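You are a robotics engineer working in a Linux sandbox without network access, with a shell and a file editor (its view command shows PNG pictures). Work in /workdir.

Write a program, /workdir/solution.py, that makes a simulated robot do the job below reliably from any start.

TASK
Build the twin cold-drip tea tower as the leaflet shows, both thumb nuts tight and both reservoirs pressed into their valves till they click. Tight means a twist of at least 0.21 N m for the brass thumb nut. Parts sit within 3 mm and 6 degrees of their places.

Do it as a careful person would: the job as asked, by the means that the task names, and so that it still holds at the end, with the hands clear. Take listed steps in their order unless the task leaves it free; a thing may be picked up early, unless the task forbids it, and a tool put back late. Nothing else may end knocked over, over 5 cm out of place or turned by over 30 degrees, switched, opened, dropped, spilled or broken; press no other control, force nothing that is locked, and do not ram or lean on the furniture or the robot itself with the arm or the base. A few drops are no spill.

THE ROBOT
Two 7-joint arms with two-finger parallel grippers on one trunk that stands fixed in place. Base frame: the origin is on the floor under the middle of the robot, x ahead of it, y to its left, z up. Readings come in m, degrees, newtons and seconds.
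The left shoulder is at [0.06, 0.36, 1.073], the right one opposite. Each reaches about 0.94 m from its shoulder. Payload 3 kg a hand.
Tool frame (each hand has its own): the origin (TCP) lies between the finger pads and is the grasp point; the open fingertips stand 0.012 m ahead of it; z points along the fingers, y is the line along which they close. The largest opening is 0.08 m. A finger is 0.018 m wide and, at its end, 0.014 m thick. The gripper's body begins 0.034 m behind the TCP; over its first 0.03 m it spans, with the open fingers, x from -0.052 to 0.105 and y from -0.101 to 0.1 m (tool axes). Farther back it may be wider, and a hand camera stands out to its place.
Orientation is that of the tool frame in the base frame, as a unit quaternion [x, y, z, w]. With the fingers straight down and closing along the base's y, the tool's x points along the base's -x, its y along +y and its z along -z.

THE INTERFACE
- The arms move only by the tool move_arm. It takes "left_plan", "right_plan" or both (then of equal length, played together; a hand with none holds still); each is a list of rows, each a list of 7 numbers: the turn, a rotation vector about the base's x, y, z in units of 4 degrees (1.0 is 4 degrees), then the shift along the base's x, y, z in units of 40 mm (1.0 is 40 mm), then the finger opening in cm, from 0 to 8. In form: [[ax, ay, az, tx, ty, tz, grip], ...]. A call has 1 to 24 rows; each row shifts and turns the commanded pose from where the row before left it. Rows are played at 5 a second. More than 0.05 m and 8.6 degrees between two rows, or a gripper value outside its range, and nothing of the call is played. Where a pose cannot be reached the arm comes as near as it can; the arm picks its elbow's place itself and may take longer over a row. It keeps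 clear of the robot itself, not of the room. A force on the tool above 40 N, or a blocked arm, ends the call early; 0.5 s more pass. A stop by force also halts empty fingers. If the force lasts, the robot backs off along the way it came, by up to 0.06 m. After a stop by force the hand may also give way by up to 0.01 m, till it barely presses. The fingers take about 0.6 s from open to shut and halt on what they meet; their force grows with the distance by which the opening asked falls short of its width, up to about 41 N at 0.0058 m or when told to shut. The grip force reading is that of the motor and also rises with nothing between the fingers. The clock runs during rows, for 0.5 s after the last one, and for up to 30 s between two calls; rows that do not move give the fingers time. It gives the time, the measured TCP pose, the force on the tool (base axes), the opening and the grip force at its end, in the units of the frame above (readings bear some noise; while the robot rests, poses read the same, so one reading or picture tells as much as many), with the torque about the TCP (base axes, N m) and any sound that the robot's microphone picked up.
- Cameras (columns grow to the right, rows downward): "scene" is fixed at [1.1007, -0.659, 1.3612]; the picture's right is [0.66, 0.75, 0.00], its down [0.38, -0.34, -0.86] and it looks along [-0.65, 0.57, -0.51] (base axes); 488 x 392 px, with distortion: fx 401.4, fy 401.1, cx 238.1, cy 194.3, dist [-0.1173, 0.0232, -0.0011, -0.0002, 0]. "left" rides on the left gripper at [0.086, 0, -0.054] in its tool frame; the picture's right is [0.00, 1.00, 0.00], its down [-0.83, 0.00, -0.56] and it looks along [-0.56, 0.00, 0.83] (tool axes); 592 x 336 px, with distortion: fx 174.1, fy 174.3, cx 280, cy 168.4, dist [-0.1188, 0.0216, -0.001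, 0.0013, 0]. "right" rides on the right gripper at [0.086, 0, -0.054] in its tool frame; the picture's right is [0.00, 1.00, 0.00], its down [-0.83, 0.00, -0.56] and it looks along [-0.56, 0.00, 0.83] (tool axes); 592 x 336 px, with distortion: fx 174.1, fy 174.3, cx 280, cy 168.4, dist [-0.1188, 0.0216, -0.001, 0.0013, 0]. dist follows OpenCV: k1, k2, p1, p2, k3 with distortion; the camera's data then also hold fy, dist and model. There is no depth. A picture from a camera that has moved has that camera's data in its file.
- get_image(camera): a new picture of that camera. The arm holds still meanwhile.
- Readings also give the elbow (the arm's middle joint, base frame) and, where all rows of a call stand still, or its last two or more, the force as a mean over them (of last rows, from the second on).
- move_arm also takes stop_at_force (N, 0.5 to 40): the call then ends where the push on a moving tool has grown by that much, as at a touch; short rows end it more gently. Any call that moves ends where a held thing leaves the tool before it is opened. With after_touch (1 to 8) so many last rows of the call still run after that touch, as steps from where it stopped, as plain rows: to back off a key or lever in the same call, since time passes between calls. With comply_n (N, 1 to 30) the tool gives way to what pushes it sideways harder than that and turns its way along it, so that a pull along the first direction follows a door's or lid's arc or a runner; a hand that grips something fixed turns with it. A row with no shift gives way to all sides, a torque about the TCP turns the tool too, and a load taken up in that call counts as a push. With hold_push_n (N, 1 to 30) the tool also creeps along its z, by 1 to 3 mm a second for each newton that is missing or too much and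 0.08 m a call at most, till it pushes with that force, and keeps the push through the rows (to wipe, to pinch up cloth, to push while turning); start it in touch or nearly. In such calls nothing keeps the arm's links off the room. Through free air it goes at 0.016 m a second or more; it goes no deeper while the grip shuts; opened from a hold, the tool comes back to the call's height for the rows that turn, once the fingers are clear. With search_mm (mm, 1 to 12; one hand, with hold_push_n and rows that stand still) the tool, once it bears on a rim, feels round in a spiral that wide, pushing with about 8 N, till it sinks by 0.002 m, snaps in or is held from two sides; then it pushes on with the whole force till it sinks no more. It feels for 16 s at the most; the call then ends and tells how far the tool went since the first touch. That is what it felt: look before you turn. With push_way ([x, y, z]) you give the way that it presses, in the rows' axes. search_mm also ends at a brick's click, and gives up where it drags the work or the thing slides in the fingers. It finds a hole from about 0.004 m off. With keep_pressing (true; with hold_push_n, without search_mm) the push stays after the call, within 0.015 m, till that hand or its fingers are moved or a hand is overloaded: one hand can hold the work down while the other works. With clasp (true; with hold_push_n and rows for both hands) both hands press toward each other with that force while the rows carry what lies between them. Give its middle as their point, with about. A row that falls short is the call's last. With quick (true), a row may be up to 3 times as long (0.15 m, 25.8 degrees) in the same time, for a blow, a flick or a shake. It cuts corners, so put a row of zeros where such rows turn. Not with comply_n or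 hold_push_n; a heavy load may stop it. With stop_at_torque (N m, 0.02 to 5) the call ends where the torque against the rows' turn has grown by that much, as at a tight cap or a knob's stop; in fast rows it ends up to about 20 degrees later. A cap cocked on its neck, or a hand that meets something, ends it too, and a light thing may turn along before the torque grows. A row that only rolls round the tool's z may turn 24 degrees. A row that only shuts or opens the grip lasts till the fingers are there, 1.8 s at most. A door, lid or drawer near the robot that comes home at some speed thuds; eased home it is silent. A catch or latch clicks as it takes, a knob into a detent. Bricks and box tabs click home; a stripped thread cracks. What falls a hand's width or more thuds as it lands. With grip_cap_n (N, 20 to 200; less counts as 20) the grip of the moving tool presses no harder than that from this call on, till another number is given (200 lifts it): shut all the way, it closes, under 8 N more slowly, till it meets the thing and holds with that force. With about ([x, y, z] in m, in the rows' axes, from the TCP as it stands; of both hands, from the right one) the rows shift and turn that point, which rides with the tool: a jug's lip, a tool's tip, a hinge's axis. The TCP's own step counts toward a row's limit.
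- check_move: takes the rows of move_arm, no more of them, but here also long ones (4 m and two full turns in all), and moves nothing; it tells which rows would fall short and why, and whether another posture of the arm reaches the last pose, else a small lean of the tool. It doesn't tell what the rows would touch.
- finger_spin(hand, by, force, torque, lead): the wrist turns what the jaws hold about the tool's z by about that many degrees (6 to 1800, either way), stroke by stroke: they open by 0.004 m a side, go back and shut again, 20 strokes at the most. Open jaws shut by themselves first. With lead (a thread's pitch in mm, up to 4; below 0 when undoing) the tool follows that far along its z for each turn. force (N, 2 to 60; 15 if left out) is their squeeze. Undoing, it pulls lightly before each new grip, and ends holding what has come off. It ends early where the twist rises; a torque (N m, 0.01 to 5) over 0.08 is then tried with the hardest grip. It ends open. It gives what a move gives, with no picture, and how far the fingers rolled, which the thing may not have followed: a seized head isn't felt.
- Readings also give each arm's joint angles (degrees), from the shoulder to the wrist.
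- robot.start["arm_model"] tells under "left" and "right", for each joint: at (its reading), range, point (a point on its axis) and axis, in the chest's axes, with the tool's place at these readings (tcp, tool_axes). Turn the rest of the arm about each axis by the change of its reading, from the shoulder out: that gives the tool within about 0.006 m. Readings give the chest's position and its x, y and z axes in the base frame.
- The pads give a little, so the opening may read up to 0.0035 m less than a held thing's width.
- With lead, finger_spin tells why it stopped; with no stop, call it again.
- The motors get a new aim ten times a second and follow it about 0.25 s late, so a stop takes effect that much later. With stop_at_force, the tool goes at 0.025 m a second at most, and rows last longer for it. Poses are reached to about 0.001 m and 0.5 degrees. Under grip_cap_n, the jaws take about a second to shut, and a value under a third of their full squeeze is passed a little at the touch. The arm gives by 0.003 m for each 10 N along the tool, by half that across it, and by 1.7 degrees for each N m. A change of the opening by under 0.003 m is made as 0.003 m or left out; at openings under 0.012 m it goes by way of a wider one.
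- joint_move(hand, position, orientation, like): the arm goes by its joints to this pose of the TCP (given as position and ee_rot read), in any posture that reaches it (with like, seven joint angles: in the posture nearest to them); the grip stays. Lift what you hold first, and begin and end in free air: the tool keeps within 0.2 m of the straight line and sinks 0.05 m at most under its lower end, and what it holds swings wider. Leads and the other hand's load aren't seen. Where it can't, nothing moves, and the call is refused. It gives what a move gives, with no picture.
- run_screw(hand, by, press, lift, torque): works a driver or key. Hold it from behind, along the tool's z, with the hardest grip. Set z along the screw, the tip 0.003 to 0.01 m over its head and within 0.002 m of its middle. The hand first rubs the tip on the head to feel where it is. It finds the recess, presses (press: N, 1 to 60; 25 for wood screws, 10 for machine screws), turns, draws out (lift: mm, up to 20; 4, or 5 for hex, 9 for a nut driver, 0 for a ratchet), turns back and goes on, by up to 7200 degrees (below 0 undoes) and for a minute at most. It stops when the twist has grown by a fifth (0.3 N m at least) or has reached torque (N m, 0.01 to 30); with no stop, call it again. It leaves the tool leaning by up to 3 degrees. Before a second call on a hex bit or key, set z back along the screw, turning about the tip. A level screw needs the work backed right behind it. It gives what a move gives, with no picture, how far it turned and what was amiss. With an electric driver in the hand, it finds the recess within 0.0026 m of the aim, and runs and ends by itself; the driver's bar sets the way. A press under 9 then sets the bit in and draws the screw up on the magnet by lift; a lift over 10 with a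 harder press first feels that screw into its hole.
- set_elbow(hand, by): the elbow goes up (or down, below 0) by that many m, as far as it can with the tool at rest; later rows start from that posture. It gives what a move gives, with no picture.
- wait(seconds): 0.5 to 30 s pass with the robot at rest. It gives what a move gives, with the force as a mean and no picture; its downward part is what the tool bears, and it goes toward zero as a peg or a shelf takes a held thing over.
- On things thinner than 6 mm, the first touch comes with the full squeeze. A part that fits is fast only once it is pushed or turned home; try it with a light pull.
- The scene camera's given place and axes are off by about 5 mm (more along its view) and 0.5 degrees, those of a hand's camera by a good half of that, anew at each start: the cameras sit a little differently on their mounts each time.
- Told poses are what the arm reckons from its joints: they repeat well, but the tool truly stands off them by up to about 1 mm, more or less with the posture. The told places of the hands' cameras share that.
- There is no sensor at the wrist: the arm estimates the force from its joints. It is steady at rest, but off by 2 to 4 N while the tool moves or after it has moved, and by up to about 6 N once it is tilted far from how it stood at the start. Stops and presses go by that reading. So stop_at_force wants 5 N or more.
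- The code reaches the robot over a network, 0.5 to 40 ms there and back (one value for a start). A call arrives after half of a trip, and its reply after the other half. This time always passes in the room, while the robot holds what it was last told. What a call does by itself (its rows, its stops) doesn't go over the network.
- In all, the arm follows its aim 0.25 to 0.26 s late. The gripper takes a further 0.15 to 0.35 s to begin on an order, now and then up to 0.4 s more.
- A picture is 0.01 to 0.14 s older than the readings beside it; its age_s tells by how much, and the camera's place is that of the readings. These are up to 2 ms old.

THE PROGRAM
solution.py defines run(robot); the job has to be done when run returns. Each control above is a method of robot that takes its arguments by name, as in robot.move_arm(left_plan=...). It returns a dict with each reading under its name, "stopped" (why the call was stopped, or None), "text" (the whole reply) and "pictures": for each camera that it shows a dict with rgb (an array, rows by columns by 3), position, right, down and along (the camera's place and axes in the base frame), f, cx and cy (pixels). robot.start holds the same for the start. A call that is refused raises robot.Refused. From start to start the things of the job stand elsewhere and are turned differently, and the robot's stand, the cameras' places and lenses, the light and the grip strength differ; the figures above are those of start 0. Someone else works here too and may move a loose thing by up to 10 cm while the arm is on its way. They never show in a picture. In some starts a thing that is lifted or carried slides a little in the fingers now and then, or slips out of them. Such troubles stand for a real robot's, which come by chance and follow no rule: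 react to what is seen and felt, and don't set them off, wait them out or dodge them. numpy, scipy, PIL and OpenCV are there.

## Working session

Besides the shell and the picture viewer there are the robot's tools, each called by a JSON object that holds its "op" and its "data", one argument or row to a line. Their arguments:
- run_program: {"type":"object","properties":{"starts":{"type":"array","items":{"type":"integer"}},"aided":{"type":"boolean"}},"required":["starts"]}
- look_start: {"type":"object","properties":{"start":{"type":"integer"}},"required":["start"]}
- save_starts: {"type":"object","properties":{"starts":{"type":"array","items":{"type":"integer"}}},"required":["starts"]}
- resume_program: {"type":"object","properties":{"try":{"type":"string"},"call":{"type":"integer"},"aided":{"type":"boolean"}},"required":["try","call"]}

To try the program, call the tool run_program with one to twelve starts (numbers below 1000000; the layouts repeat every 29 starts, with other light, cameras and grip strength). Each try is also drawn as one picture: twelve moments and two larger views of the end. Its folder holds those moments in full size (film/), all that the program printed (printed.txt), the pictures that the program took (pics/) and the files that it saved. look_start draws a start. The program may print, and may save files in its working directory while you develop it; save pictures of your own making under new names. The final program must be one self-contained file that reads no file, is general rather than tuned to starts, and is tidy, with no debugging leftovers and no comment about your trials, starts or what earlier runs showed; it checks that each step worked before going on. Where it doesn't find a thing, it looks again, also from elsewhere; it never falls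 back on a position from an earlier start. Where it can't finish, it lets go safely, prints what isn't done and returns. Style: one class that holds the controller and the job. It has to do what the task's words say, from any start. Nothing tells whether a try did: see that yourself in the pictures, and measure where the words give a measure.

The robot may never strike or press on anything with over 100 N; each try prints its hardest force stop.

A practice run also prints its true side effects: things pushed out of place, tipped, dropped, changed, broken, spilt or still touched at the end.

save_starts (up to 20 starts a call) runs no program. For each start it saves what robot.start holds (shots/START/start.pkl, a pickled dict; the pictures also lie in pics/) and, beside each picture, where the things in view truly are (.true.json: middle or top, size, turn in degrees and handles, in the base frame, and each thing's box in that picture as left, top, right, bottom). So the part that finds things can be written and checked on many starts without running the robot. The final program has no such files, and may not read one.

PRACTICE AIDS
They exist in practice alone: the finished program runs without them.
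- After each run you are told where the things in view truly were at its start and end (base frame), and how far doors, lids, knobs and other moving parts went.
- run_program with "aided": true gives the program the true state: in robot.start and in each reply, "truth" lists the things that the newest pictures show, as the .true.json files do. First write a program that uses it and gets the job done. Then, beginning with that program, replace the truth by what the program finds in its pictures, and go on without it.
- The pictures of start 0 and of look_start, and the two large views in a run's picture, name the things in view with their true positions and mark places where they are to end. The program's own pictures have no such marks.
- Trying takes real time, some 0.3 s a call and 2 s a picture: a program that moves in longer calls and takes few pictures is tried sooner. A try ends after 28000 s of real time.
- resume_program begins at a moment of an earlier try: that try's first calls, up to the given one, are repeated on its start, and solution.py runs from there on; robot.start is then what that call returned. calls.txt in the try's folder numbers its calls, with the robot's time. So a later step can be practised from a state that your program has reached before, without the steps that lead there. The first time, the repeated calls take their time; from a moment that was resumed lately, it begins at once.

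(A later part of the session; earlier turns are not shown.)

View /workdir/runs/036_start121/film.png

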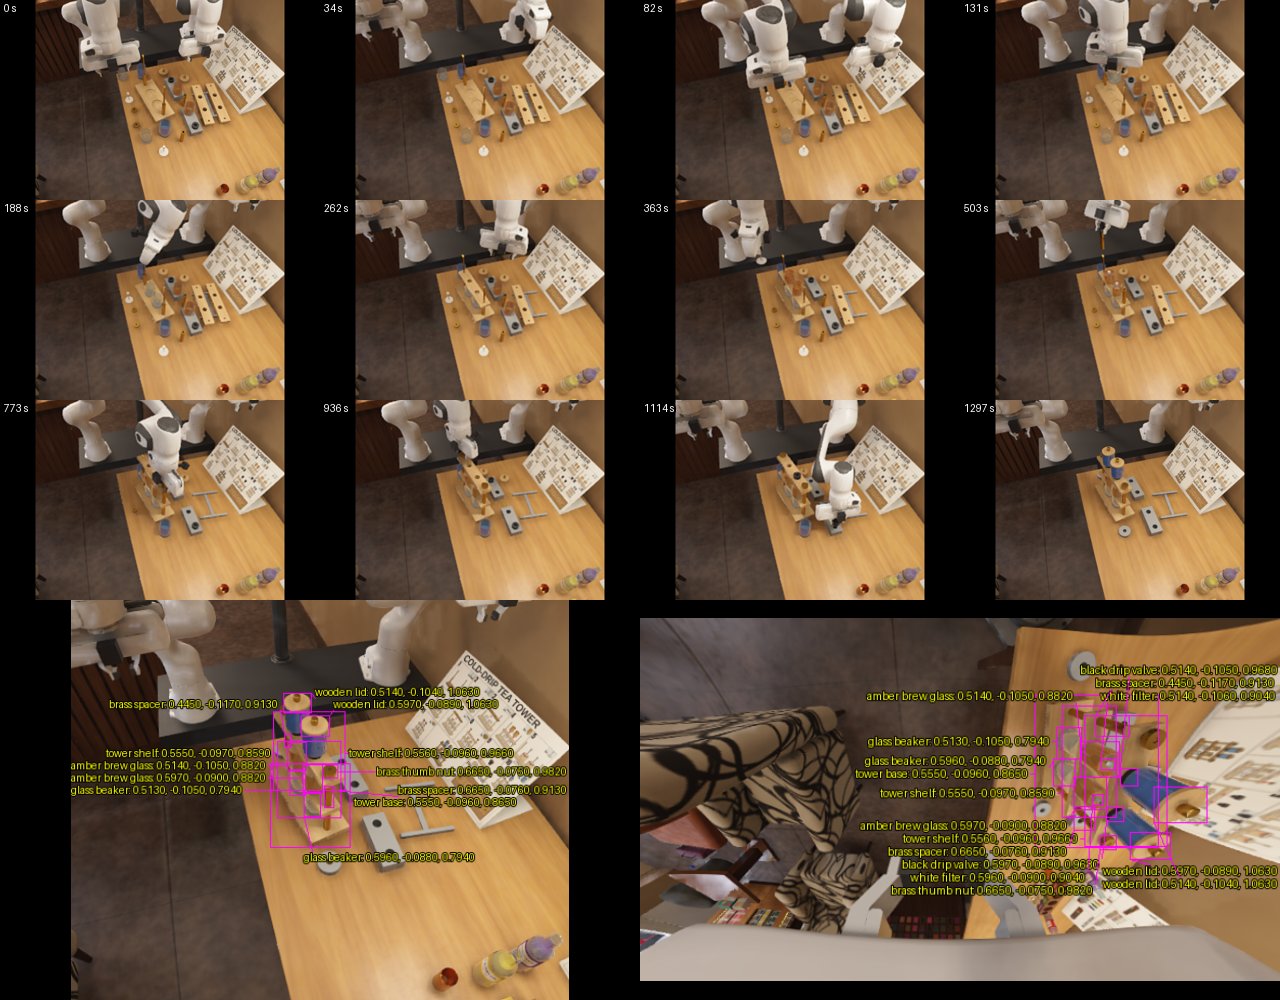

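View /workdir/runs/036_start122/film.png

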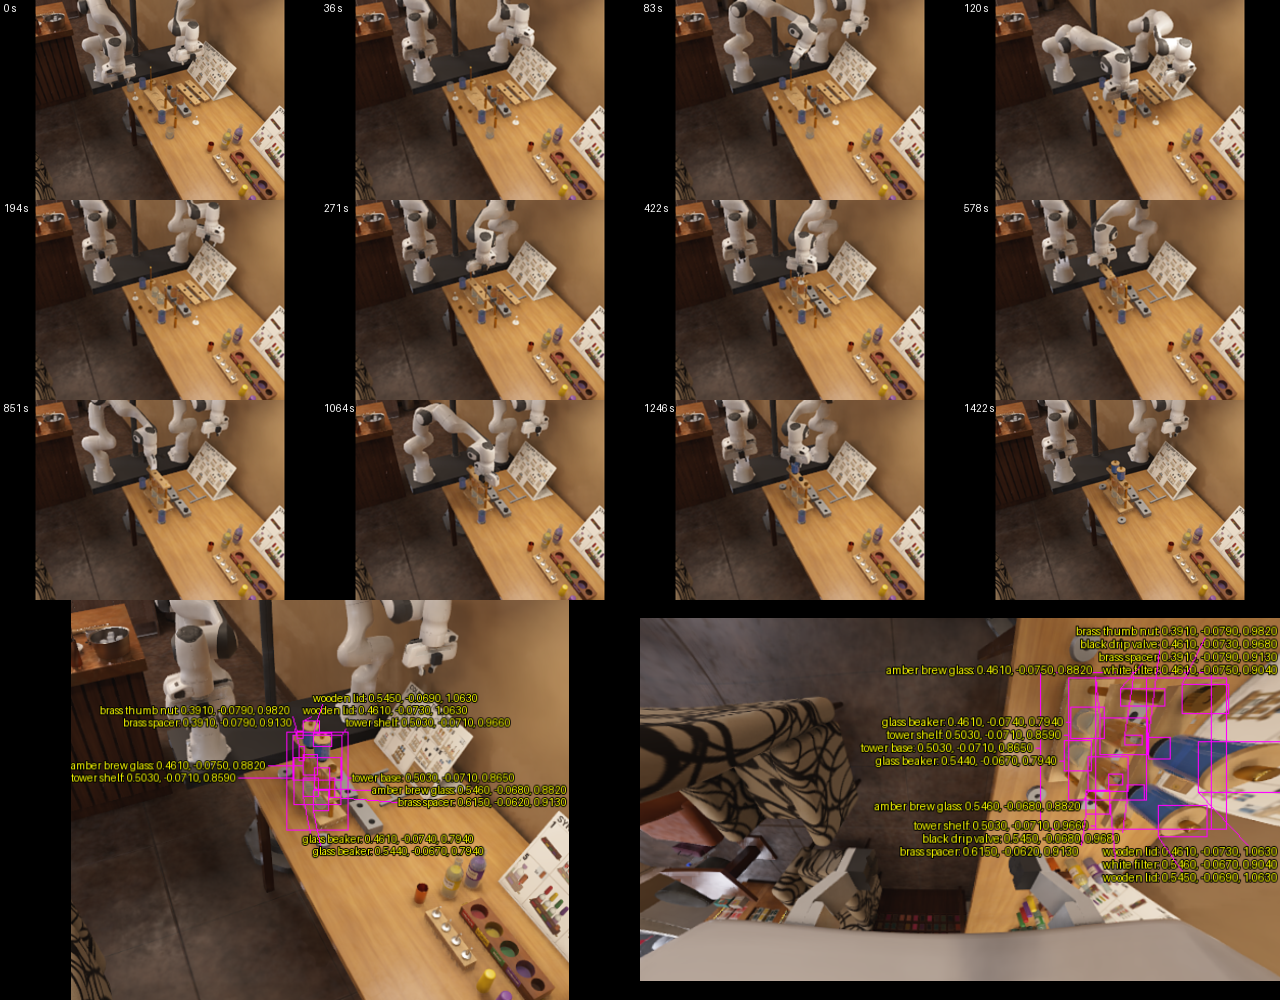

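{"op": "run_program", "data": {
  "starts": [124,125]
}}

```text
start 124: the program ran to its end; ended at 1266 s after 697 calls; force stops 0; side effects: none; picture: runs/037_start124/film.png
truly, at the start (base frame, m): tower base middle [0.525, -0.081, 0.865], turned 2.0 degrees; tower shelf middle [0.595, 0.154, 0.759], turned 4.0 degrees; glass beaker middle [0.291, -0.224, 0.773], turned -8.0 degrees; amber brew glass middle [0.498, 0.037, 0.791], turned -11.0 degrees; white filter middle [0.362, -0.203, 0.772], turned -4.0 degrees; brass spacer middle [0.707, -0.159, 0.786], turned -28.0 degrees; black drip valve middle [0.409, 0.055, 0.77], turned -11.0 degrees; wooden lid middle [0.296, 0.159, 0.754], turned 15.0 degrees; tower shelf middle [0.59, 0.239, 0.759], turned 4.0 degrees; glass beaker middle [0.623, -0.217, 0.773], turned -160.0 degrees; amber brew glass middle [0.629, 0.059, 0.791], turned -3.0 degrees; white filter middle [0.823, -0.047, 0.772], turned -132.0 degrees; brass spacer middle [0.781, -0.127, 0.786], turned 0.0 degrees; black drip valve middle [0.719, 0.055, 0.77], turned -3.0 degrees; wooden lid middle [0.272, 0.058, 0.754], turned 112.0 degrees; brass thumb nut middle [0.749, -0.21, 0.748], turned -1.0 degrees
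truly, at the end (base frame, m): tower base middle [0.524, -0.082, 0.865], turned 2.0 degrees; tower shelf middle [0.524, -0.082, 0.966], turned 2.0 degrees; glass beaker middle [0.566, -0.08, 0.794], turned 47.0 degrees; amber brew glass middle [0.482, -0.084, 0.882], turned -1.0 degrees; white filter middle [0.482, -0.084, 0.904], turned 1.0 degrees; brass spacer middle [0.636, -0.078, 0.913], turned -81.0 degrees; black drip valve middle [0.481, -0.083, 0.968], turned -32.0 degrees; wooden lid middle [0.481, -0.082, 1.063], turned -30.0 degrees; tower shelf middle [0.524, -0.082, 0.859], turned -178.0 degrees; glass beaker middle [0.483, -0.084, 0.794], turned -122.0 degrees; amber brew glass middle [0.565, -0.081, 0.882], turned -11.0 degrees; white filter middle [0.564, -0.081, 0.904], turned 175.0 degrees; brass spacer middle [0.412, -0.086, 0.913], turned -71.0 degrees; black drip valve middle [0.566, -0.081, 0.968], turned -32.0 degrees; wooden lid middle [0.566, -0.08, 1.063], turned 78.0 degrees; brass thumb nut middle [0.636, -0.078, 0.982], turned -125.0 degrees
A beaker stands in its seat.
A beaker stands in its seat.
A shelf stands in its seat.
A brew glass stands in its seat.
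A brew glass stands in its seat.
A filter stands in its seat.
A filter stands in its seat.
A spacer stands in its seat.
A spacer stands in its seat.
A shelf stands in its seat.
A nut stands in its seat.
The nut bears a twist of 0.30 N m.
Setback: the nut is not where it was.
A nut stands in its seat.
The nut bears a twist of 0.37 N m.
A valve stands in its seat.
A valve stands in its seat.
The reservoir clicked.
A reservoir stands in its seat.
The reservoir clicked.
A reservoir stands in its seat.
A lid stands in its seat.
A lid stands in its seat.
The tower is built.

start 125: the program ran to its end; ended at 1516 s after 758 calls; force stops 0; side effects: none; picture: runs/037_start125/film.png
truly, at the start (base frame, m): tower base middle [0.513, -0.061, 0.865], turned 1.0 degrees; tower shelf middle [0.65, 0.158, 0.759], turned -7.0 degrees; glass beaker middle [0.292, -0.128, 0.773], turned -2.0 degrees; amber brew glass middle [0.529, 0.043, 0.791], turned 0.0 degrees; white filter middle [0.418, -0.196, 0.772], turned -167.0 degrees; brass spacer middle [0.676, -0.043, 0.786], turned -5.0 degrees; black drip valve middle [0.439, 0.043, 0.77], turned 0.0 degrees; wooden lid middle [0.442, 0.207, 0.754], turned -61.0 degrees; tower shelf middle [0.661, 0.243, 0.759], turned -7.0 degrees; glass beaker middle [0.801, 0.058, 0.773], turned 89.0 degrees; amber brew glass middle [0.612, 0.047, 0.791], turned 4.0 degrees; white filter middle [0.654, -0.209, 0.772], turned -151.0 degrees; brass spacer middle [0.746, -0.044, 0.786], turned 6.0 degrees; black drip valve middle [0.702, 0.053, 0.77], turned 4.0 degrees; wooden lid middle [0.339, 0.213, 0.754], turned -156.0 degrees; brass thumb nut middle [0.541, -0.165, 0.748], turned 12.0 degrees
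truly, at the end (base frame, m): tower base middle [0.513, -0.061, 0.865], turned 1.0 degrees; tower shelf middle [0.513, -0.061, 0.966], turned 1.0 degrees; glass beaker middle [0.469, -0.063, 0.794], turned -10.0 degrees; amber brew glass middle [0.472, -0.063, 0.882], turned 25.0 degrees; white filter middle [0.554, -0.061, 0.904], turned -173.0 degrees; brass spacer middle [0.625, -0.059, 0.913], turned 39.0 degrees; black drip valve middle [0.471, -0.061, 0.968], turned 10.0 degrees; wooden lid middle [0.442, 0.207, 0.754], turned -61.0 degrees; tower shelf middle [0.513, -0.062, 0.859], turned 1.0 degrees; glass beaker middle [0.556, -0.06, 0.794], turned -85.0 degrees; amber brew glass middle [0.554, -0.061, 0.882], turned 94.0 degrees; white filter middle [0.472, -0.064, 0.904], turned -129.0 degrees; brass spacer middle [0.4, -0.064, 0.913], turned 77.0 degrees; black drip valve middle [0.554, -0.06, 0.968], turned -58.0 degrees; wooden lid middle [0.339, 0.213, 0.754], turned -156.0 degrees; brass thumb nut middle [0.401, -0.064, 0.982], turned 73.0 degrees
A beaker stands in its seat.
A beaker stands in its seat.
A shelf stands in its seat.
A brew glass stands in its seat.
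A brew glass stands in its seat.
A filter stands in its seat.
A filter stands in its seat.
A spacer stands in its seat.
A spacer stands in its seat.
A shelf stands in its seat.
A nut stands in its seat.
The nut bears a twist of 0.52 N m.
A nut stands in its seat.
The nut bears a twist of 0.45 N m.
A valve stands in its seat.
A valve stands in its seat.
The reservoir clicked.
A reservoir stands in its seat.
Setback: the reservoir slipped out of the fingers.
Setback: no reservoir can be reached.
Setback: the reservoir is not where it was.
Setback: no reservoir can be reached.
Setback: no reservoir can be reached.
Setback: no reservoir can be reached.
Setback: no reservoir can be reached.
Setback: no reservoir can be reached.
Not done: a reservoir is not fitted; a lid is not fitted; a lid is not fitted.
```

View /workdir/runs/037_start125/film.png

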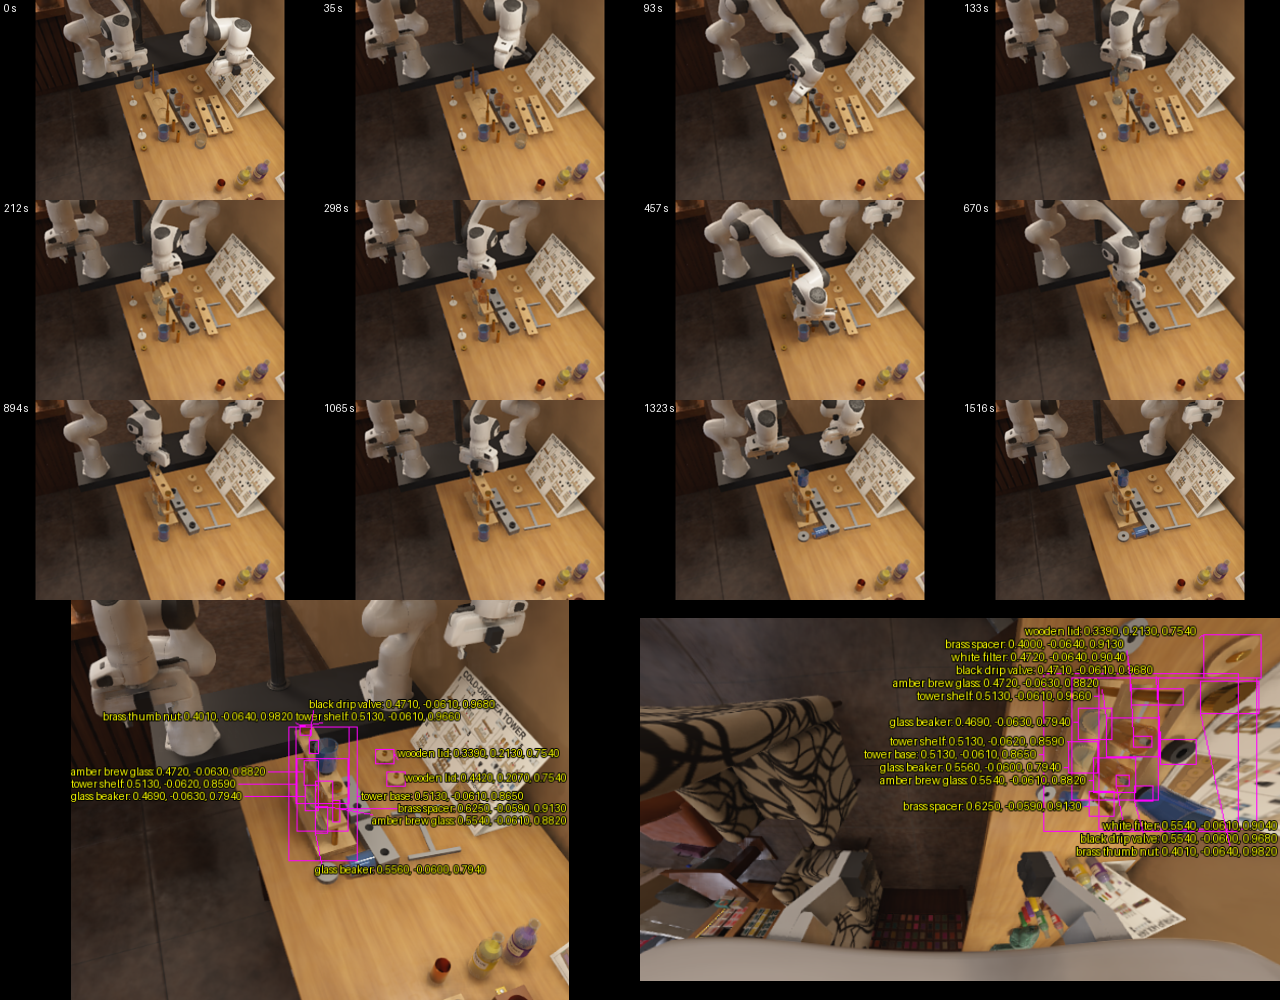

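```bash
cd /workdir/runs/037_start125; ls; ls pics | tail -60 | tr '\n' ' '; tail -120 calls.txt | cut -c1-220
```

```text
calls.txt
film
film.png
pics
printed.txt
solution.py
760_left.json 760_left.png 761_right.json 761_right.png 763_left.json 763_left.png 764_right.json 764_right.png 766_left.json 766_left.png 767_right.json 767_right.png 769_left.json 769_left.png 770_right.json 770_right.png 772_left.json 772_left.png 773_right.json 773_right.png 781_left.json 781_left.png 782_right.json 782_right.png 784_left.json 784_left.png 785_right.json 785_right.png 787_left.json 787_left.png 788_right.json 788_right.png 790_left.json 790_left.png 791_right.json 791_right.png 793_left.json 793_left.png 794_right.json 794_right.png 801_left.json 801_left.png 802_right.json 802_right.png 804_left.json 804_left.png 805_right.json 805_right.png 807_left.json 807_left.png 808_right.json 808_right.png 810_left.json 810_left.png 811_right.json 811_right.png 813_left.json 813_left.png 814_right.json 814_right.png 639 1233.3 s get_image
640 1235.0 s move_arm
641 1235.0 s get_image
642 1235.1 s get_image
643 1236.8 s move_arm
644 1236.8 s get_image
645 1236.8 s get_image
646 1238.6 s move_arm
647 1238.6 s get_image
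648 1238.6 s get_image
649 1255.7 s move_arm
650 1257.7 s move_arm
651 1258.9 s joint_move
652 1260.9 s move_arm
653 1262.2 s joint_move
654 1264.5 s move_arm
655 1264.5 s get_image
656 1266.1 s move_arm
657 1267.6 s move_arm
658 1269.3 s move_arm
659 1270.8 s move_arm
660 1272.3 s move_arm
661 1274.9 s move_arm
662 1274.9 s get_image
663 1274.9 s get_image
664 1276.9 s move_arm
665 1276.9 s get_image
666 1276.9 s get_image
667 1278.7 s move_arm
668 1278.7 s get_image
669 1278.7 s get_image
670 1280.4 s move_arm
671 1280.5 s get_image
672 1280.5 s get_image
673 1282.2 s move_arm
674 1282.3 s get_image
675 1282.3 s get_image
676 1314.4 s move_arm
677 1315.9 s move_arm
678 1318.0 s move_arm
679 1320.7 s move_arm
680 1323.0 s move_arm
681 1323.1 s get_image
682 1323.1 s get_image
683 1325.0 s move_arm
684 1325.0 s get_image
685 1325.1 s get_image
686 1326.8 s move_arm
687 1326.8 s get_image
688 1326.9 s get_image
689 1328.6 s move_arm
690 1328.6 s get_image
691 1328.7 s get_image
692 1330.5 s move_arm
693 1330.5 s get_image
694 1330.6 s get_image
695 1362.1 s move_arm
696 1363.4 s move_arm
697 1364.8 s move_arm
698 1368.4 s move_arm
699 1370.3 s joint_move
700 1372.9 s move_arm
701 1372.9 s get_image
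702 1372.9 s get_image
703 1374.9 s move_arm
704 1374.9 s get_image
705 1374.9 s get_image
706 1376.7 s move_arm
707 1376.7 s get_image
708 1376.7 s get_image
709 1378.5 s move_arm
710 1378.5 s get_image
711 1378.5 s get_image
712 1380.3 s move_arm
713 1380.3 s get_image
714 1380.3 s get_image
715 1411.7 s move_arm
716 1413.1 s joint_move
717 1414.4 s move_arm
718 1415.8 s move_arm
719 1418.5 s move_arm
720 1421.0 s move_arm
721 1421.0 s get_image
722 1421.1 s get_image
723 1422.8 s move_arm
724 1422.8 s get_image
725 1422.9 s get_image
726 1425.4 s move_arm
727 1425.4 s get_image
728 1425.4 s get_image
729 1427.2 s move_arm
730 1427.2 s get_image
731 1427.2 s get_image
732 1429.0 s move_arm
733 1429.0 s get_image
734 1429.0 s get_image
735 1461.1 s move_arm
736 1462.6 s move_arm
737 1464.0 s move_arm
738 1466.8 s move_arm
739 1468.1 s joint_move
740 1470.5 s move_arm
741 1470.5 s get_image
742 1470.5 s get_image
743 1473.2 s move_arm
744 1473.3 s get_image
745 1473.3 s get_image
746 1475.0 s move_arm
747 1475.1 s get_image
748 1475.1 s get_image
749 1476.8 s move_arm
750 1476.8 s get_image
751 1476.9 s get_image
752 1478.7 s move_arm
753 1478.8 s get_image
754 1478.8 s get_image
755 1510.3 s move_arm
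756 1511.7 s move_arm
757 1513.0 s move_arm
758 1515.8 s move_arm
```

```bash
cd /workdir; ls src; wc src/*; cat build.py; cat ed.py
```

```text
a_head.py
b_move.py
c_see.py
d_job.py
z_dev.py
   298   1836  14478 src/a_head.py
   550   3685  32148 src/b_move.py
   261   1920  16938 src/c_see.py
   618   3831  34519 src/d_job.py
   123    511   9266 src/z_dev.py
  1850  11783 107349 total
import sys,glob,zlib,base64
src=open('/workdir/src/a_head.py').read()+''.join(open(f).read() for f in sorted(glob.glob('/workdir/src/[b-y]_*.py')))
if sys.argv[1:2]==['final']:
    src=src.rstrip()+'\n\n\ndef run(robot):\n    TeaTower(robot).build()\n'
else:
    st=[a for a in sys.argv[1:] if a.endswith('.pkl')];ex=[a for a in sys.argv[1:] if a.endswith('.py')]
    src+='\nSTOP=99;SKIP=0\n'+''.join(a+'\n' for a in sys.argv[1:] if '=' in a)
    src+='\nSTATE=%r\n'%(base64.b64encode(zlib.compress(open(st[0],'rb').read())) if st else None)+open('/workdir/src/z_dev.py').read()+''.join(open(e).read() for e in ex)
compile(src,'s','exec');open('/workdir/solution.py','w').write(src)
A,B,C,D,Z=('/workdir/src/'+n for n in('a_head.py','b_move.py','c_see.py','d_job.py','z_dev.py'))
def sub(f,a,b):
    s=open(f).read();assert s.count(a)==1,(f,a[:70],s.count(a));open(f,'w').write(s.replace(a,b))
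def between(f,a,b,new):
    s=open(f).read();i=s.index(a);j=s.index(b,i+1) if b else len(s);open(f,'w').write(s[:i]+new+s[j:])
```

```bash
cd /workdir; cat src/d_job.py | head -330
```

```text
    # ------------------------------------------------------------------ surveying

    def sweep(self):
        """Pictures of the whole table from both hands; each new sweep looks from a little elsewhere."""
        for arm in self.arms.values():
            if self.sweeps:
                self.park(arm)
        ahead, apart = ((0.0, 0.165), (0.04, 0.19), (-0.02, 0.15))[self.sweeps % 3]
        self.sweeps += 1
        views = []
        for x, tilt in ((0.37, 24), (0.44, 0), (0.55, 0), (0.66, 0), (0.77, 0)):
            plans, angles = {}, np.array([0.0, tilt, 0.0])
            for hand, arm in self.arms.items():
                arm.opening, arm.parked = 0.08, False
                place = (x + ahead, apart * arm.side - 0.005, max(1.06, self.travel_height(arm, angles)))
                plans[hand] = self.rows(arm, self.within_reach(arm, place, angles), angles)
            if self.play(plans, 3):
                raise Setback(f"looking round ended early ({self.reading['stopped']})")
            views += [self.look(arm) for arm in self.arms.values()]
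        return views

    def calibrate(self, views):
        """Finds the tower's base, and from views all round it, how each camera really sits on its hand."""
        model = KINDS["base"]
        self.tower = self.candidates(KINDS["base"], views, 1)[0][1]
        for hand, arm in self.arms.items():
            own = [view for view in views if view.hand == hand]
            arm.mount = Record(p=CAMERA_PLACE.copy(), R=CAMERA_AXES.copy())
            for yaw, tilt, back in ((45, -15, 0.05), (90, 0, 0.04), (135, 25, -0.09), (180, 0, 0.09)):
                yaw = -arm.side * yaw
                place = np.r_[self.tower.p[:2], 1.08] - back * placed(UP, yaw).R[:, 0]
                self.travel(arm, place, np.array([yaw, tilt, 0.0]))
                own.append(self.look(arm))
            pose = self.fit(model.outline[:4], own, self.tower, [0.02, 0.02, 0.0005, 0.05, 0.05, 5],
                            search=shifts(0.012, 0.012, 0, 0.002), calibrate=[0.002] * 3 + [0.2] * 3)
            pose = self.fit(model.outline, own, pose, [0.02, 0.02, 0.0007, 0.1, 0.1, 5],
                            calibrate=[0.003] * 3 + [0.35] * 3)
            if pose.quality < 0.55:
                raise Setback("the tower's base was not found")
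            self.tower = placed([*pose.p[:2], BASE_TOP], heading(pose))

    def locate(self, kind, views, guess, reach, solids=()):
        """Fits a part that stands or lies near guess."""
        search, spread = shifts(reach, reach, 0, 0.001), [0.01, 0.01, 0.001, 0.1, 0.1, 0.1]
        if kind == "shelf":
            search = np.vstack([shifts(reach, reach, 0, 0.002) + np.eye(6)[2] * (top - guess.p[2])
                                for top in (KINDS[kind].top, TABLE + KINDS[kind].solids[0][2])])
            spread = [0.01, 0.01, 0.01, 0.3, 0.3, 3]
        elif fallen(guess):
            lever = guess.R[:, 2] * KINDS[kind].solids[-1][2] / 2
            search = shifts(reach, reach, 0, 0.002, np.outer([-5, 0, 5], UP), lever)
            spread = [0.01, 0.01, 0.002, 2, 2, 8]
        return self.fit(outline_of(kind, guess), views, guess, spread, solids, search)

    def nearest_views(self, views, point, count):
        showing = [view for view in views
                   if self.sample(view.free, self.project(view, point[None]), cv2.INTER_NEAREST).all()]
        return sorted(showing, key=lambda view: np.linalg.norm(
            self.camera(view).p - 0.08 * view.R[:, 0] - point))[:count]

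    def survey(self):
        """Finds the tower and all parts that are still to be fitted."""
        views = self.sweep()
        if self.leaflet is None:
            self.calibrate(views)
            guess = self.candidates(KINDS["leaflet"], views, 1)[0][1]
            self.leaflet = self.fit(KINDS["leaflet"].outline, views, guess, [0.05, 0.01, 0.001, 0.5, 0.1, 3],
                                    search=shifts(0.02, 0.01, 0, 0.002))
        else:
            self.find_tower(views, [pose for _, pose in self.candidates(KINDS["base"], views, 3)])
        for view in views:
            self.hide_tower(view)
        for seat in self.seats:
            seat.filled &= not seat.doubted
        known, self.loose = self.loose, []
        for kind in dict.fromkeys(seat.kind for seat in reversed(self.seats) if not seat.filled):
            self.loose += self.find_parts(kind, views, [part.pose for part in known if part.kind == kind])
        for part in sorted(self.loose, key=lambda part: part.quality):
            if part.kind in FALLEN and part.quality < PLAIN and known:
                self.find_fallen(part, views)
            part.detours = sum(other.detours for other in known if np.linalg.norm(other.pose.p - part.pose.p) < 0.01)
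        for seat in self.seats:
            if seat.doubted:
                self.settle_doubt(seat)
        if self.work_area is None:
            corners = [part.pose.p[:2] + (x, 0) for part in self.loose for x in (0, 0.2)]
            self.work_area = cv2.convexHull(np.float32(corners))
            self.note_holders()

    def settle_doubt(self, seat):
        """A part that was not seen in its seat counts as fitted unless it clearly shows on the table."""
        weakest = min((part for part in self.loose if part.kind == seat.kind), key=lambda part: part.quality)
        seat.doubted, seat.filled = False, bool(weakest.quality < 0.55)
        if seat.filled:
            self.loose = [part for part in self.loose if part is not weakest]
        else:
            seat.askew = None

    def hide_tower(self, view):
        """Leaves the parts already on the tower out of a picture."""
        around = np.arange(16) * np.pi / 8
        for seat in (seat for seat in self.seats if seat.filled):
            for x, y, c, s, hx, hy, radius, *heights, _ in self.solids_of(seat.kind, self.seat_pose(seat)):
                rim = np.sign(np.cos(around + 0.1)) * hx + 1j * np.sign(np.sin(around + 0.1)) * hy
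                rim = x + 1j * y + (c + 1j * s) * (rim + radius * np.exp(1j * around))
                points = np.vstack([np.c_[rim.real, rim.imag, np.full(16, z)] for z in heights])
                cv2.fillConvexPoly(view.free, cv2.convexHull(np.round(self.project(view, points)).astype(np.int32)), 0)

    def explained(self):
        """The places that the tower, the leaflet and the parts plainly seen take up."""
        return [column(self.tower.p, 1, 0, (0.135, 0.055), heading(self.tower)),
                column(self.leaflet.p + self.leaflet.R[:, 1] * 0.2, 1, 0, (1, 0.2), heading(self.leaflet))
                ] + self.loose_solids(*(part for part in self.loose if part.quality < PLAIN and not fallen(part.pose)))

    def sighting(self, kind, views, guess, reach):
        """A part fitted near guess; it counts for less where the fingers have sought it in vain."""
        pose = self.locate(kind, self.nearest_views(views, guess.p, 4), guess, reach)
        misses = sum(name == kind and np.linalg.norm(place - pose.p) < 0.01 for name, place in self.misses)
        return Record(kind=kind, pose=settled(pose), quality=pose.quality * 0.75 ** misses, detours=0, weighed=-1)

    def find_parts(self, kind, views, known):
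        """As many upright parts of this kind as are still needed: those that fit best in colour and outline."""
        guesses = self.candidates(KINDS[kind], views, 6, self.explained(), [pose for pose in known if not fallen(pose)])
        found, parts = [(colour, self.sighting(kind, views, guess, 0.008)) for colour, guess in guesses], []
        for _, part in sorted(found, key=lambda pair: -pair[0] * pair[1].quality ** 3):
            if all(np.hypot(*(part.pose.p - other.pose.p)[:2]) > 0.015 for other in parts):
                parts.append(part)
        return parts[:sum(seat.kind == kind and not seat.filled for seat in self.seats)]

    def find_fallen(self, part, views):
        """Gives a faintly seen part a new pose where one of its kind is better seen lying on its side."""
        (lean, height, colours), solids = FALLEN[part.kind], KINDS[part.kind].solids
        radius, top, bottom = max(solids)
        depth, half, beyond = (top + bottom) / 2, max(0.45 * (bottom - top), 0.003), solids[-1][2] * 0.8
        model = Record(top=TABLE + height - depth * np.cos(np.radians(lean)), yaws=range(0, 180, 10), room=(0.0, 0.015),
                       probes=[strip(colours, 0, -half, half, -0.7 * radius, 0.7 * radius),
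                               disc(colours, 0, beyond, beyond + 0.003, False)])
        near, right = self.work_area.min((0, 1)) - 1.04
        off_table, found = [column((near, 0), 1, 0, (1, 1)), column((0.5, right), 1, 0, (1, 1))], []
        for _, middle in self.candidates(model, views, 6, self.explained() + self.holders + off_table):
            for yaw in range(0, 360, 180 if half > 2 * radius else 15):
                guess = placed(middle.p, heading(middle) + yaw, lean)
                guess.p += depth * guess.R[:, 2]
                found.append(self.sighting(part.kind, views, guess, 0.008))
        best = max(found, key=lambda other: other.quality ** 2 * self.colour_along(other, views, colours))
        if best.quality > max(1.4 * part.quality, 0.42):
            part.pose, part.quality = best.pose, best.quality

    def colour_along(self, part, views, colours):
        """The share of a fallen part's axis that shows these colours."""
        depths = np.linspace(0.003, KINDS[part.kind].solids[-1][2] - 0.003, 20)
        axis, views = part.pose.p - np.outer(depths, part.pose.R[:, 2]), self.nearest_views(views, part.pose.p, 3)
        return sum(self.sample(np.float32(self.colour_shares(view)[name]), self.project(view, axis)).mean()
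                   for view in views for name in colours.split()) / 3

    def note_holders(self):
        """Notes the blocks in which the valves and brew glasses stand, the reservoirs' rings and the shelves' rests."""
        places = {kind: [part.pose.p for part in self.loose if part.kind == kind] for kind in KINDS}
        self.holes = [Record(p=place - KINDS[kind].solids[0][2] * UP, radius=KINDS[kind].solids[1][0])
                      for kind in IN_HOLDERS for place in places[kind]]
        self.holders = [column(place, 0.757, 0.031) for place in places["reservoir"]]
        self.holders += [column(part.pose.p, 0.752, 0, (0.09, 0.05), heading(part.pose))
                         for part in self.loose if part.kind == "shelf" and on_rests(part)]
        for glass in places["brew glass"]:
            valve = min(places["valve"], key=lambda place: abs(np.hypot(*(place - glass)[:2]) - 0.09))
            yaw = np.degrees(np.arctan2(*(valve - glass)[1::-1]))
            self.holders.append(column((valve + glass) / 2, 0.777, 0, (0.0725, 0.025), yaw))

    # ------------------------------------------------------------------ taking and setting down

    def feel(self, arm, rows, force):
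        """Plays the rows under a force guard; tells whether a touch ended them early."""
        stopped = self.play({arm.hand: rows}, stop_at_force=force)
        if stopped and "force on the tool" not in stopped:
            self.check(arm, stopped)
        return bool(stopped)

    def lower(self, arm, height, step, force=6):
        """Goes straight down (or up) to this height; tells whether a touch ended the move early."""
        return self.feel(arm, self.rows(arm, [*arm.p[:2], height], step=step), force)

    def is_there(self, part, view, solids):
        """False where the picture shows the part's place well, and the part is not in it."""
        pose = self.fit(outline_of(part.kind, part.pose), [view], part.pose, [0.001] * 3 + [0.1, 0.1, 0.3], solids)
        return pose.shown < 25 or pose.quality > 0.3

    def approach(self, plan, solids):
        """Looks at the part from close by and brings the open fingers down around it."""
        arm, part, views = plan.arm, plan.part, []
        yaw, first = plan.take_yaw, heading(part.pose)
        arm.opening = plan.grasp.opening
        position, angles = self.tool_pose(part.pose, plan.grasp, yaw, True)
        for lift, reach in ((0.14, 0.01), (0.04, 0.004)):
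            place = self.within_reach(arm, position + lift * UP, angles)
            (self.descend if views else self.travel)(arm, place, angles)
            views.append(self.look(arm))
            pose = self.locate(part.kind, views, part.pose, reach, solids)
            found = Record(kind=part.kind, pose=settled(pose))
            if pose.quality < 0.3 or not self.is_there(found, views[-1], solids):
                self.misses.append((part.kind, part.pose.p))
                raise Setback(f"the {part.kind} is not where it was")
            part.pose = found.pose
            turned = (heading(part.pose) - first + 180) % 360 - 180
            position, angles = self.tool_pose(part.pose, plan.grasp, yaw + turned, True)
        self.go(arm, position + 0.03 * UP, angles)
        if self.lower(arm, position[2], 0.005) and arm.p[2] > position[2] + 0.003:
            self.check(arm, f"it met something on its way to the {part.kind}")
        if not (self.is_there(part, self.look(arm), solids) or fallen(part.pose)):
            raise Setback(f"the {part.kind} is not between the fingers")

    def take(self, plan):
        """Grips a loose part and lifts it clear of its place."""
        self.grip(plan, self.tower_solids() + self.loose_solids(plan.part))
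        self.lift(plan.arm, 0.035)

    def grip(self, plan, solids):
        """Closes the fingers on the part and notes how it sits between them."""
        arm, part = plan.arm, plan.part
        self.approach(plan, solids)
        width = self.set_fingers(arm, 0)
        if abs(width - KINDS[part.kind].width) > 0.004:
            self.set_fingers(arm, plan.grasp.opening)
            self.misses.append((part.kind, part.pose.p))
            raise Setback(f"the fingers closed on {width * 1000:.0f} mm instead of a {part.kind}")
        arm.held = self.measure_grip(arm, part, self.look(arm), plan.take_yaw)
        self.loose = [other for other in self.loose if other is not part]

    def measure_grip(self, arm, part, view, yaw):
        """The part's pose in the tool's frame, and its imprint in the hand's camera."""
        axes = placed(UP, arm.angles[0], lean_toward(part.pose, arm.angles[0])).R
        grip = Record(p=(part.pose.p - view.p) @ view.R * (1, 0, 1), R=view.R.T @ axes)
        outline = outline_of(part.kind, part.pose)
        unsteady = part.kind == "shelf" or fallen(part.pose)
        spread = [0.002, 0.002, 0.002, 2, 1, 1] if unsteady else [0.0007, 0.001, 0.0005, 0.2, 0.2, 0.2]
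        grip = self.fit(outline, [self.in_tool(view)], grip, spread)
        return Record(kind=part.kind, part=part, yaw=yaw, grip=grip,
                      imprint=self.imprint(self.in_tool(view), outline, grip))

    def lift(self, arm, height):
        if self.lower(arm, arm.p[2] + height, 0.005, 15):
            raise Setback(f"the {arm.held.kind} is stuck in its place")
        self.check_hold(arm)

    @staticmethod
    def in_tool(view):
        """The same picture, with the tool's frame for the room's."""
        return Record(**{**vars(view), "p": np.zeros(3), "R": np.eye(3), "load": []})

    def check_hold(self, arm):
        part = arm.held.part
        if abs(self.reading[arm.hand + "_grip_width"] - KINDS[part.kind].width) > 0.004:
            arm.held = None
            self.loose.append(part)
            raise Setback(f"the {part.kind} slipped out of the fingers")

    def check_grip(self, arm, view):
        """Makes sure that the part is still held, and follows it where it has slid between the fingers."""
        self.check_hold(arm)
        held, views = arm.held, [self.in_tool(view)]
        if held.kind == "shelf":
            held.grip = self.follow_shelf(held.grip, views)
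        else:
            held.grip = self.follow_imprint(held, views, -view.R[2] * (1, 0, 1))
        view.load = self.solids_of(held.kind, carried(view, held.grip))

    def follow_imprint(self, held, views, down):
        """How a round part now sits in the fingers; the farther it seems to have slid, the plainer that must show."""
        still, grip = self.fit(held.imprint, views, held.grip, [1e-4] * 3 + [0.05] * 3), held.grip
        best, search = 1.15 * still.support + 3, shifts(0.006, 0, 0.01, 0.001, np.outer(range(-14, 15), (0, 1, 0)))
        for drop in (0.0, 0.015) if still.quality < PLAIN else (0.0,):
            start = Record(p=held.grip.p + drop * down, R=held.grip.R)
            slid = self.fit(held.imprint, views, start, [0.005, 0.0002, 0.005, 0.1, 8, 0.1], (), search)
            worth = slid.support / (1 + np.linalg.norm(slid.p - held.grip.p) / 0.03)
            if worth > best:
                best, grip = worth, slid
        return grip

    def follow_shelf(self, grip, views):
        """How a shelf now sits in the fingers: it may have swung about them, or settled square to their pads."""
        outline, spread = KINDS["shelf"].outline, [0.005, 0.002, 0.005, 2, 8, 1]
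        squaring = turn(np.cross(grip.R[:, 1], (0, 1, 0)))
        fits = [self.fit(outline, views, grip, [1e-4] * 3 + [0.05] * 3), self.fit(outline, views, grip, spread)]
        for guess in (grip, Record(p=squaring @ grip.p * (1, 0, 1), R=squaring @ grip.R)):
            for middle in range(-24, 25, 12):
                swung = turn([0, np.radians(middle), 0])
                start = Record(p=swung @ guess.p, R=swung @ guess.R)
                search = shifts(0.006, 0, 0.01, 0.002, np.outer(range(-6, 7), (0, 1, 0)), start.p)
                fits.append(self.fit(outline, views, start, spread, (), search))
        return max(fits, key=lambda pose: pose.support * pose.quality ** 2
                   * np.exp(-Rotation.from_matrix(pose.R @ grip.R.T).magnitude()))

    @staticmethod
    def holding_pose(arm, goal, yaw, lift=0.0):
        """The tool's pose that brings the held part to goal, or lift above it, at about this yaw."""
        grip = arm.held.grip
        level = angles_of(placed(UP, 0, lean_toward(goal, yaw)).R @ grip.R.T, 0)
        angles = np.array([yaw, *level[1:]])
        if arm.held.kind == "shelf" or fallen(goal):
            angles[0] += (heading(goal) + level[0] - yaw + 90) % 180 - 90
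        return goal.p + UP * lift - attitude(angles) @ grip.p, angles

    def thread(self, arm, goal, yaw, ledge):
        """Works a shelf past a ledge on both rods by small circles and swings as it sinks."""
        thickness = KINDS["shelf"].solids[0][2]
        above = ledge + thickness + 0.0015 - goal.p[2]
        for radius in (0.0013, 0.0018, 0.001, 0.0024, 0.0015):
            self.feel(arm, self.rows(arm, *self.holding_pose(arm, goal, yaw, above), step=0.002), 12)
            rows = []
            for k in range(1, 25):
                along, aside = radius * (k < 24) * np.array([np.cos(k * np.pi / 4), np.sin(k * np.pi / 4)])
                swing = aside * (8 < k <= 16)
                pose = placed(goal.p + goal.R @ (along, aside - swing, 0), heading(goal) + np.degrees(swing / ROD_X))
                rows += self.rows(arm, *self.holding_pose(arm, pose, yaw, above - 0.0075 * k / 24))
            self.feel(arm, rows, 11)
            view = self.look(arm)
            self.check_grip(arm, view)
            shelf = carried(view, arm.held.grip)
            if shelf.p[2] - thickness + ROD_X * abs(shelf.R[2, 0]) < ledge - 0.0025:
                self.feel(arm, self.rows(arm, *self.holding_pose(arm, goal, yaw, shelf.p[2] - goal.p[2])), 12)
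                return
        raise Setback("the shelf does not pass onto the rods")

    def insert(self, arm, goal, yaw, entry):
        """Lowers the held part until it rests at goal; where it bears on a rim, it feels for the hole.

        entry is the rim's height above goal. Returns goal as the feeling has corrected it.
        """
        kind, margin = arm.held.kind, 0.0035
        for _ in range(5):
            home = self.holding_pose(arm, goal, yaw)[0][2]
```

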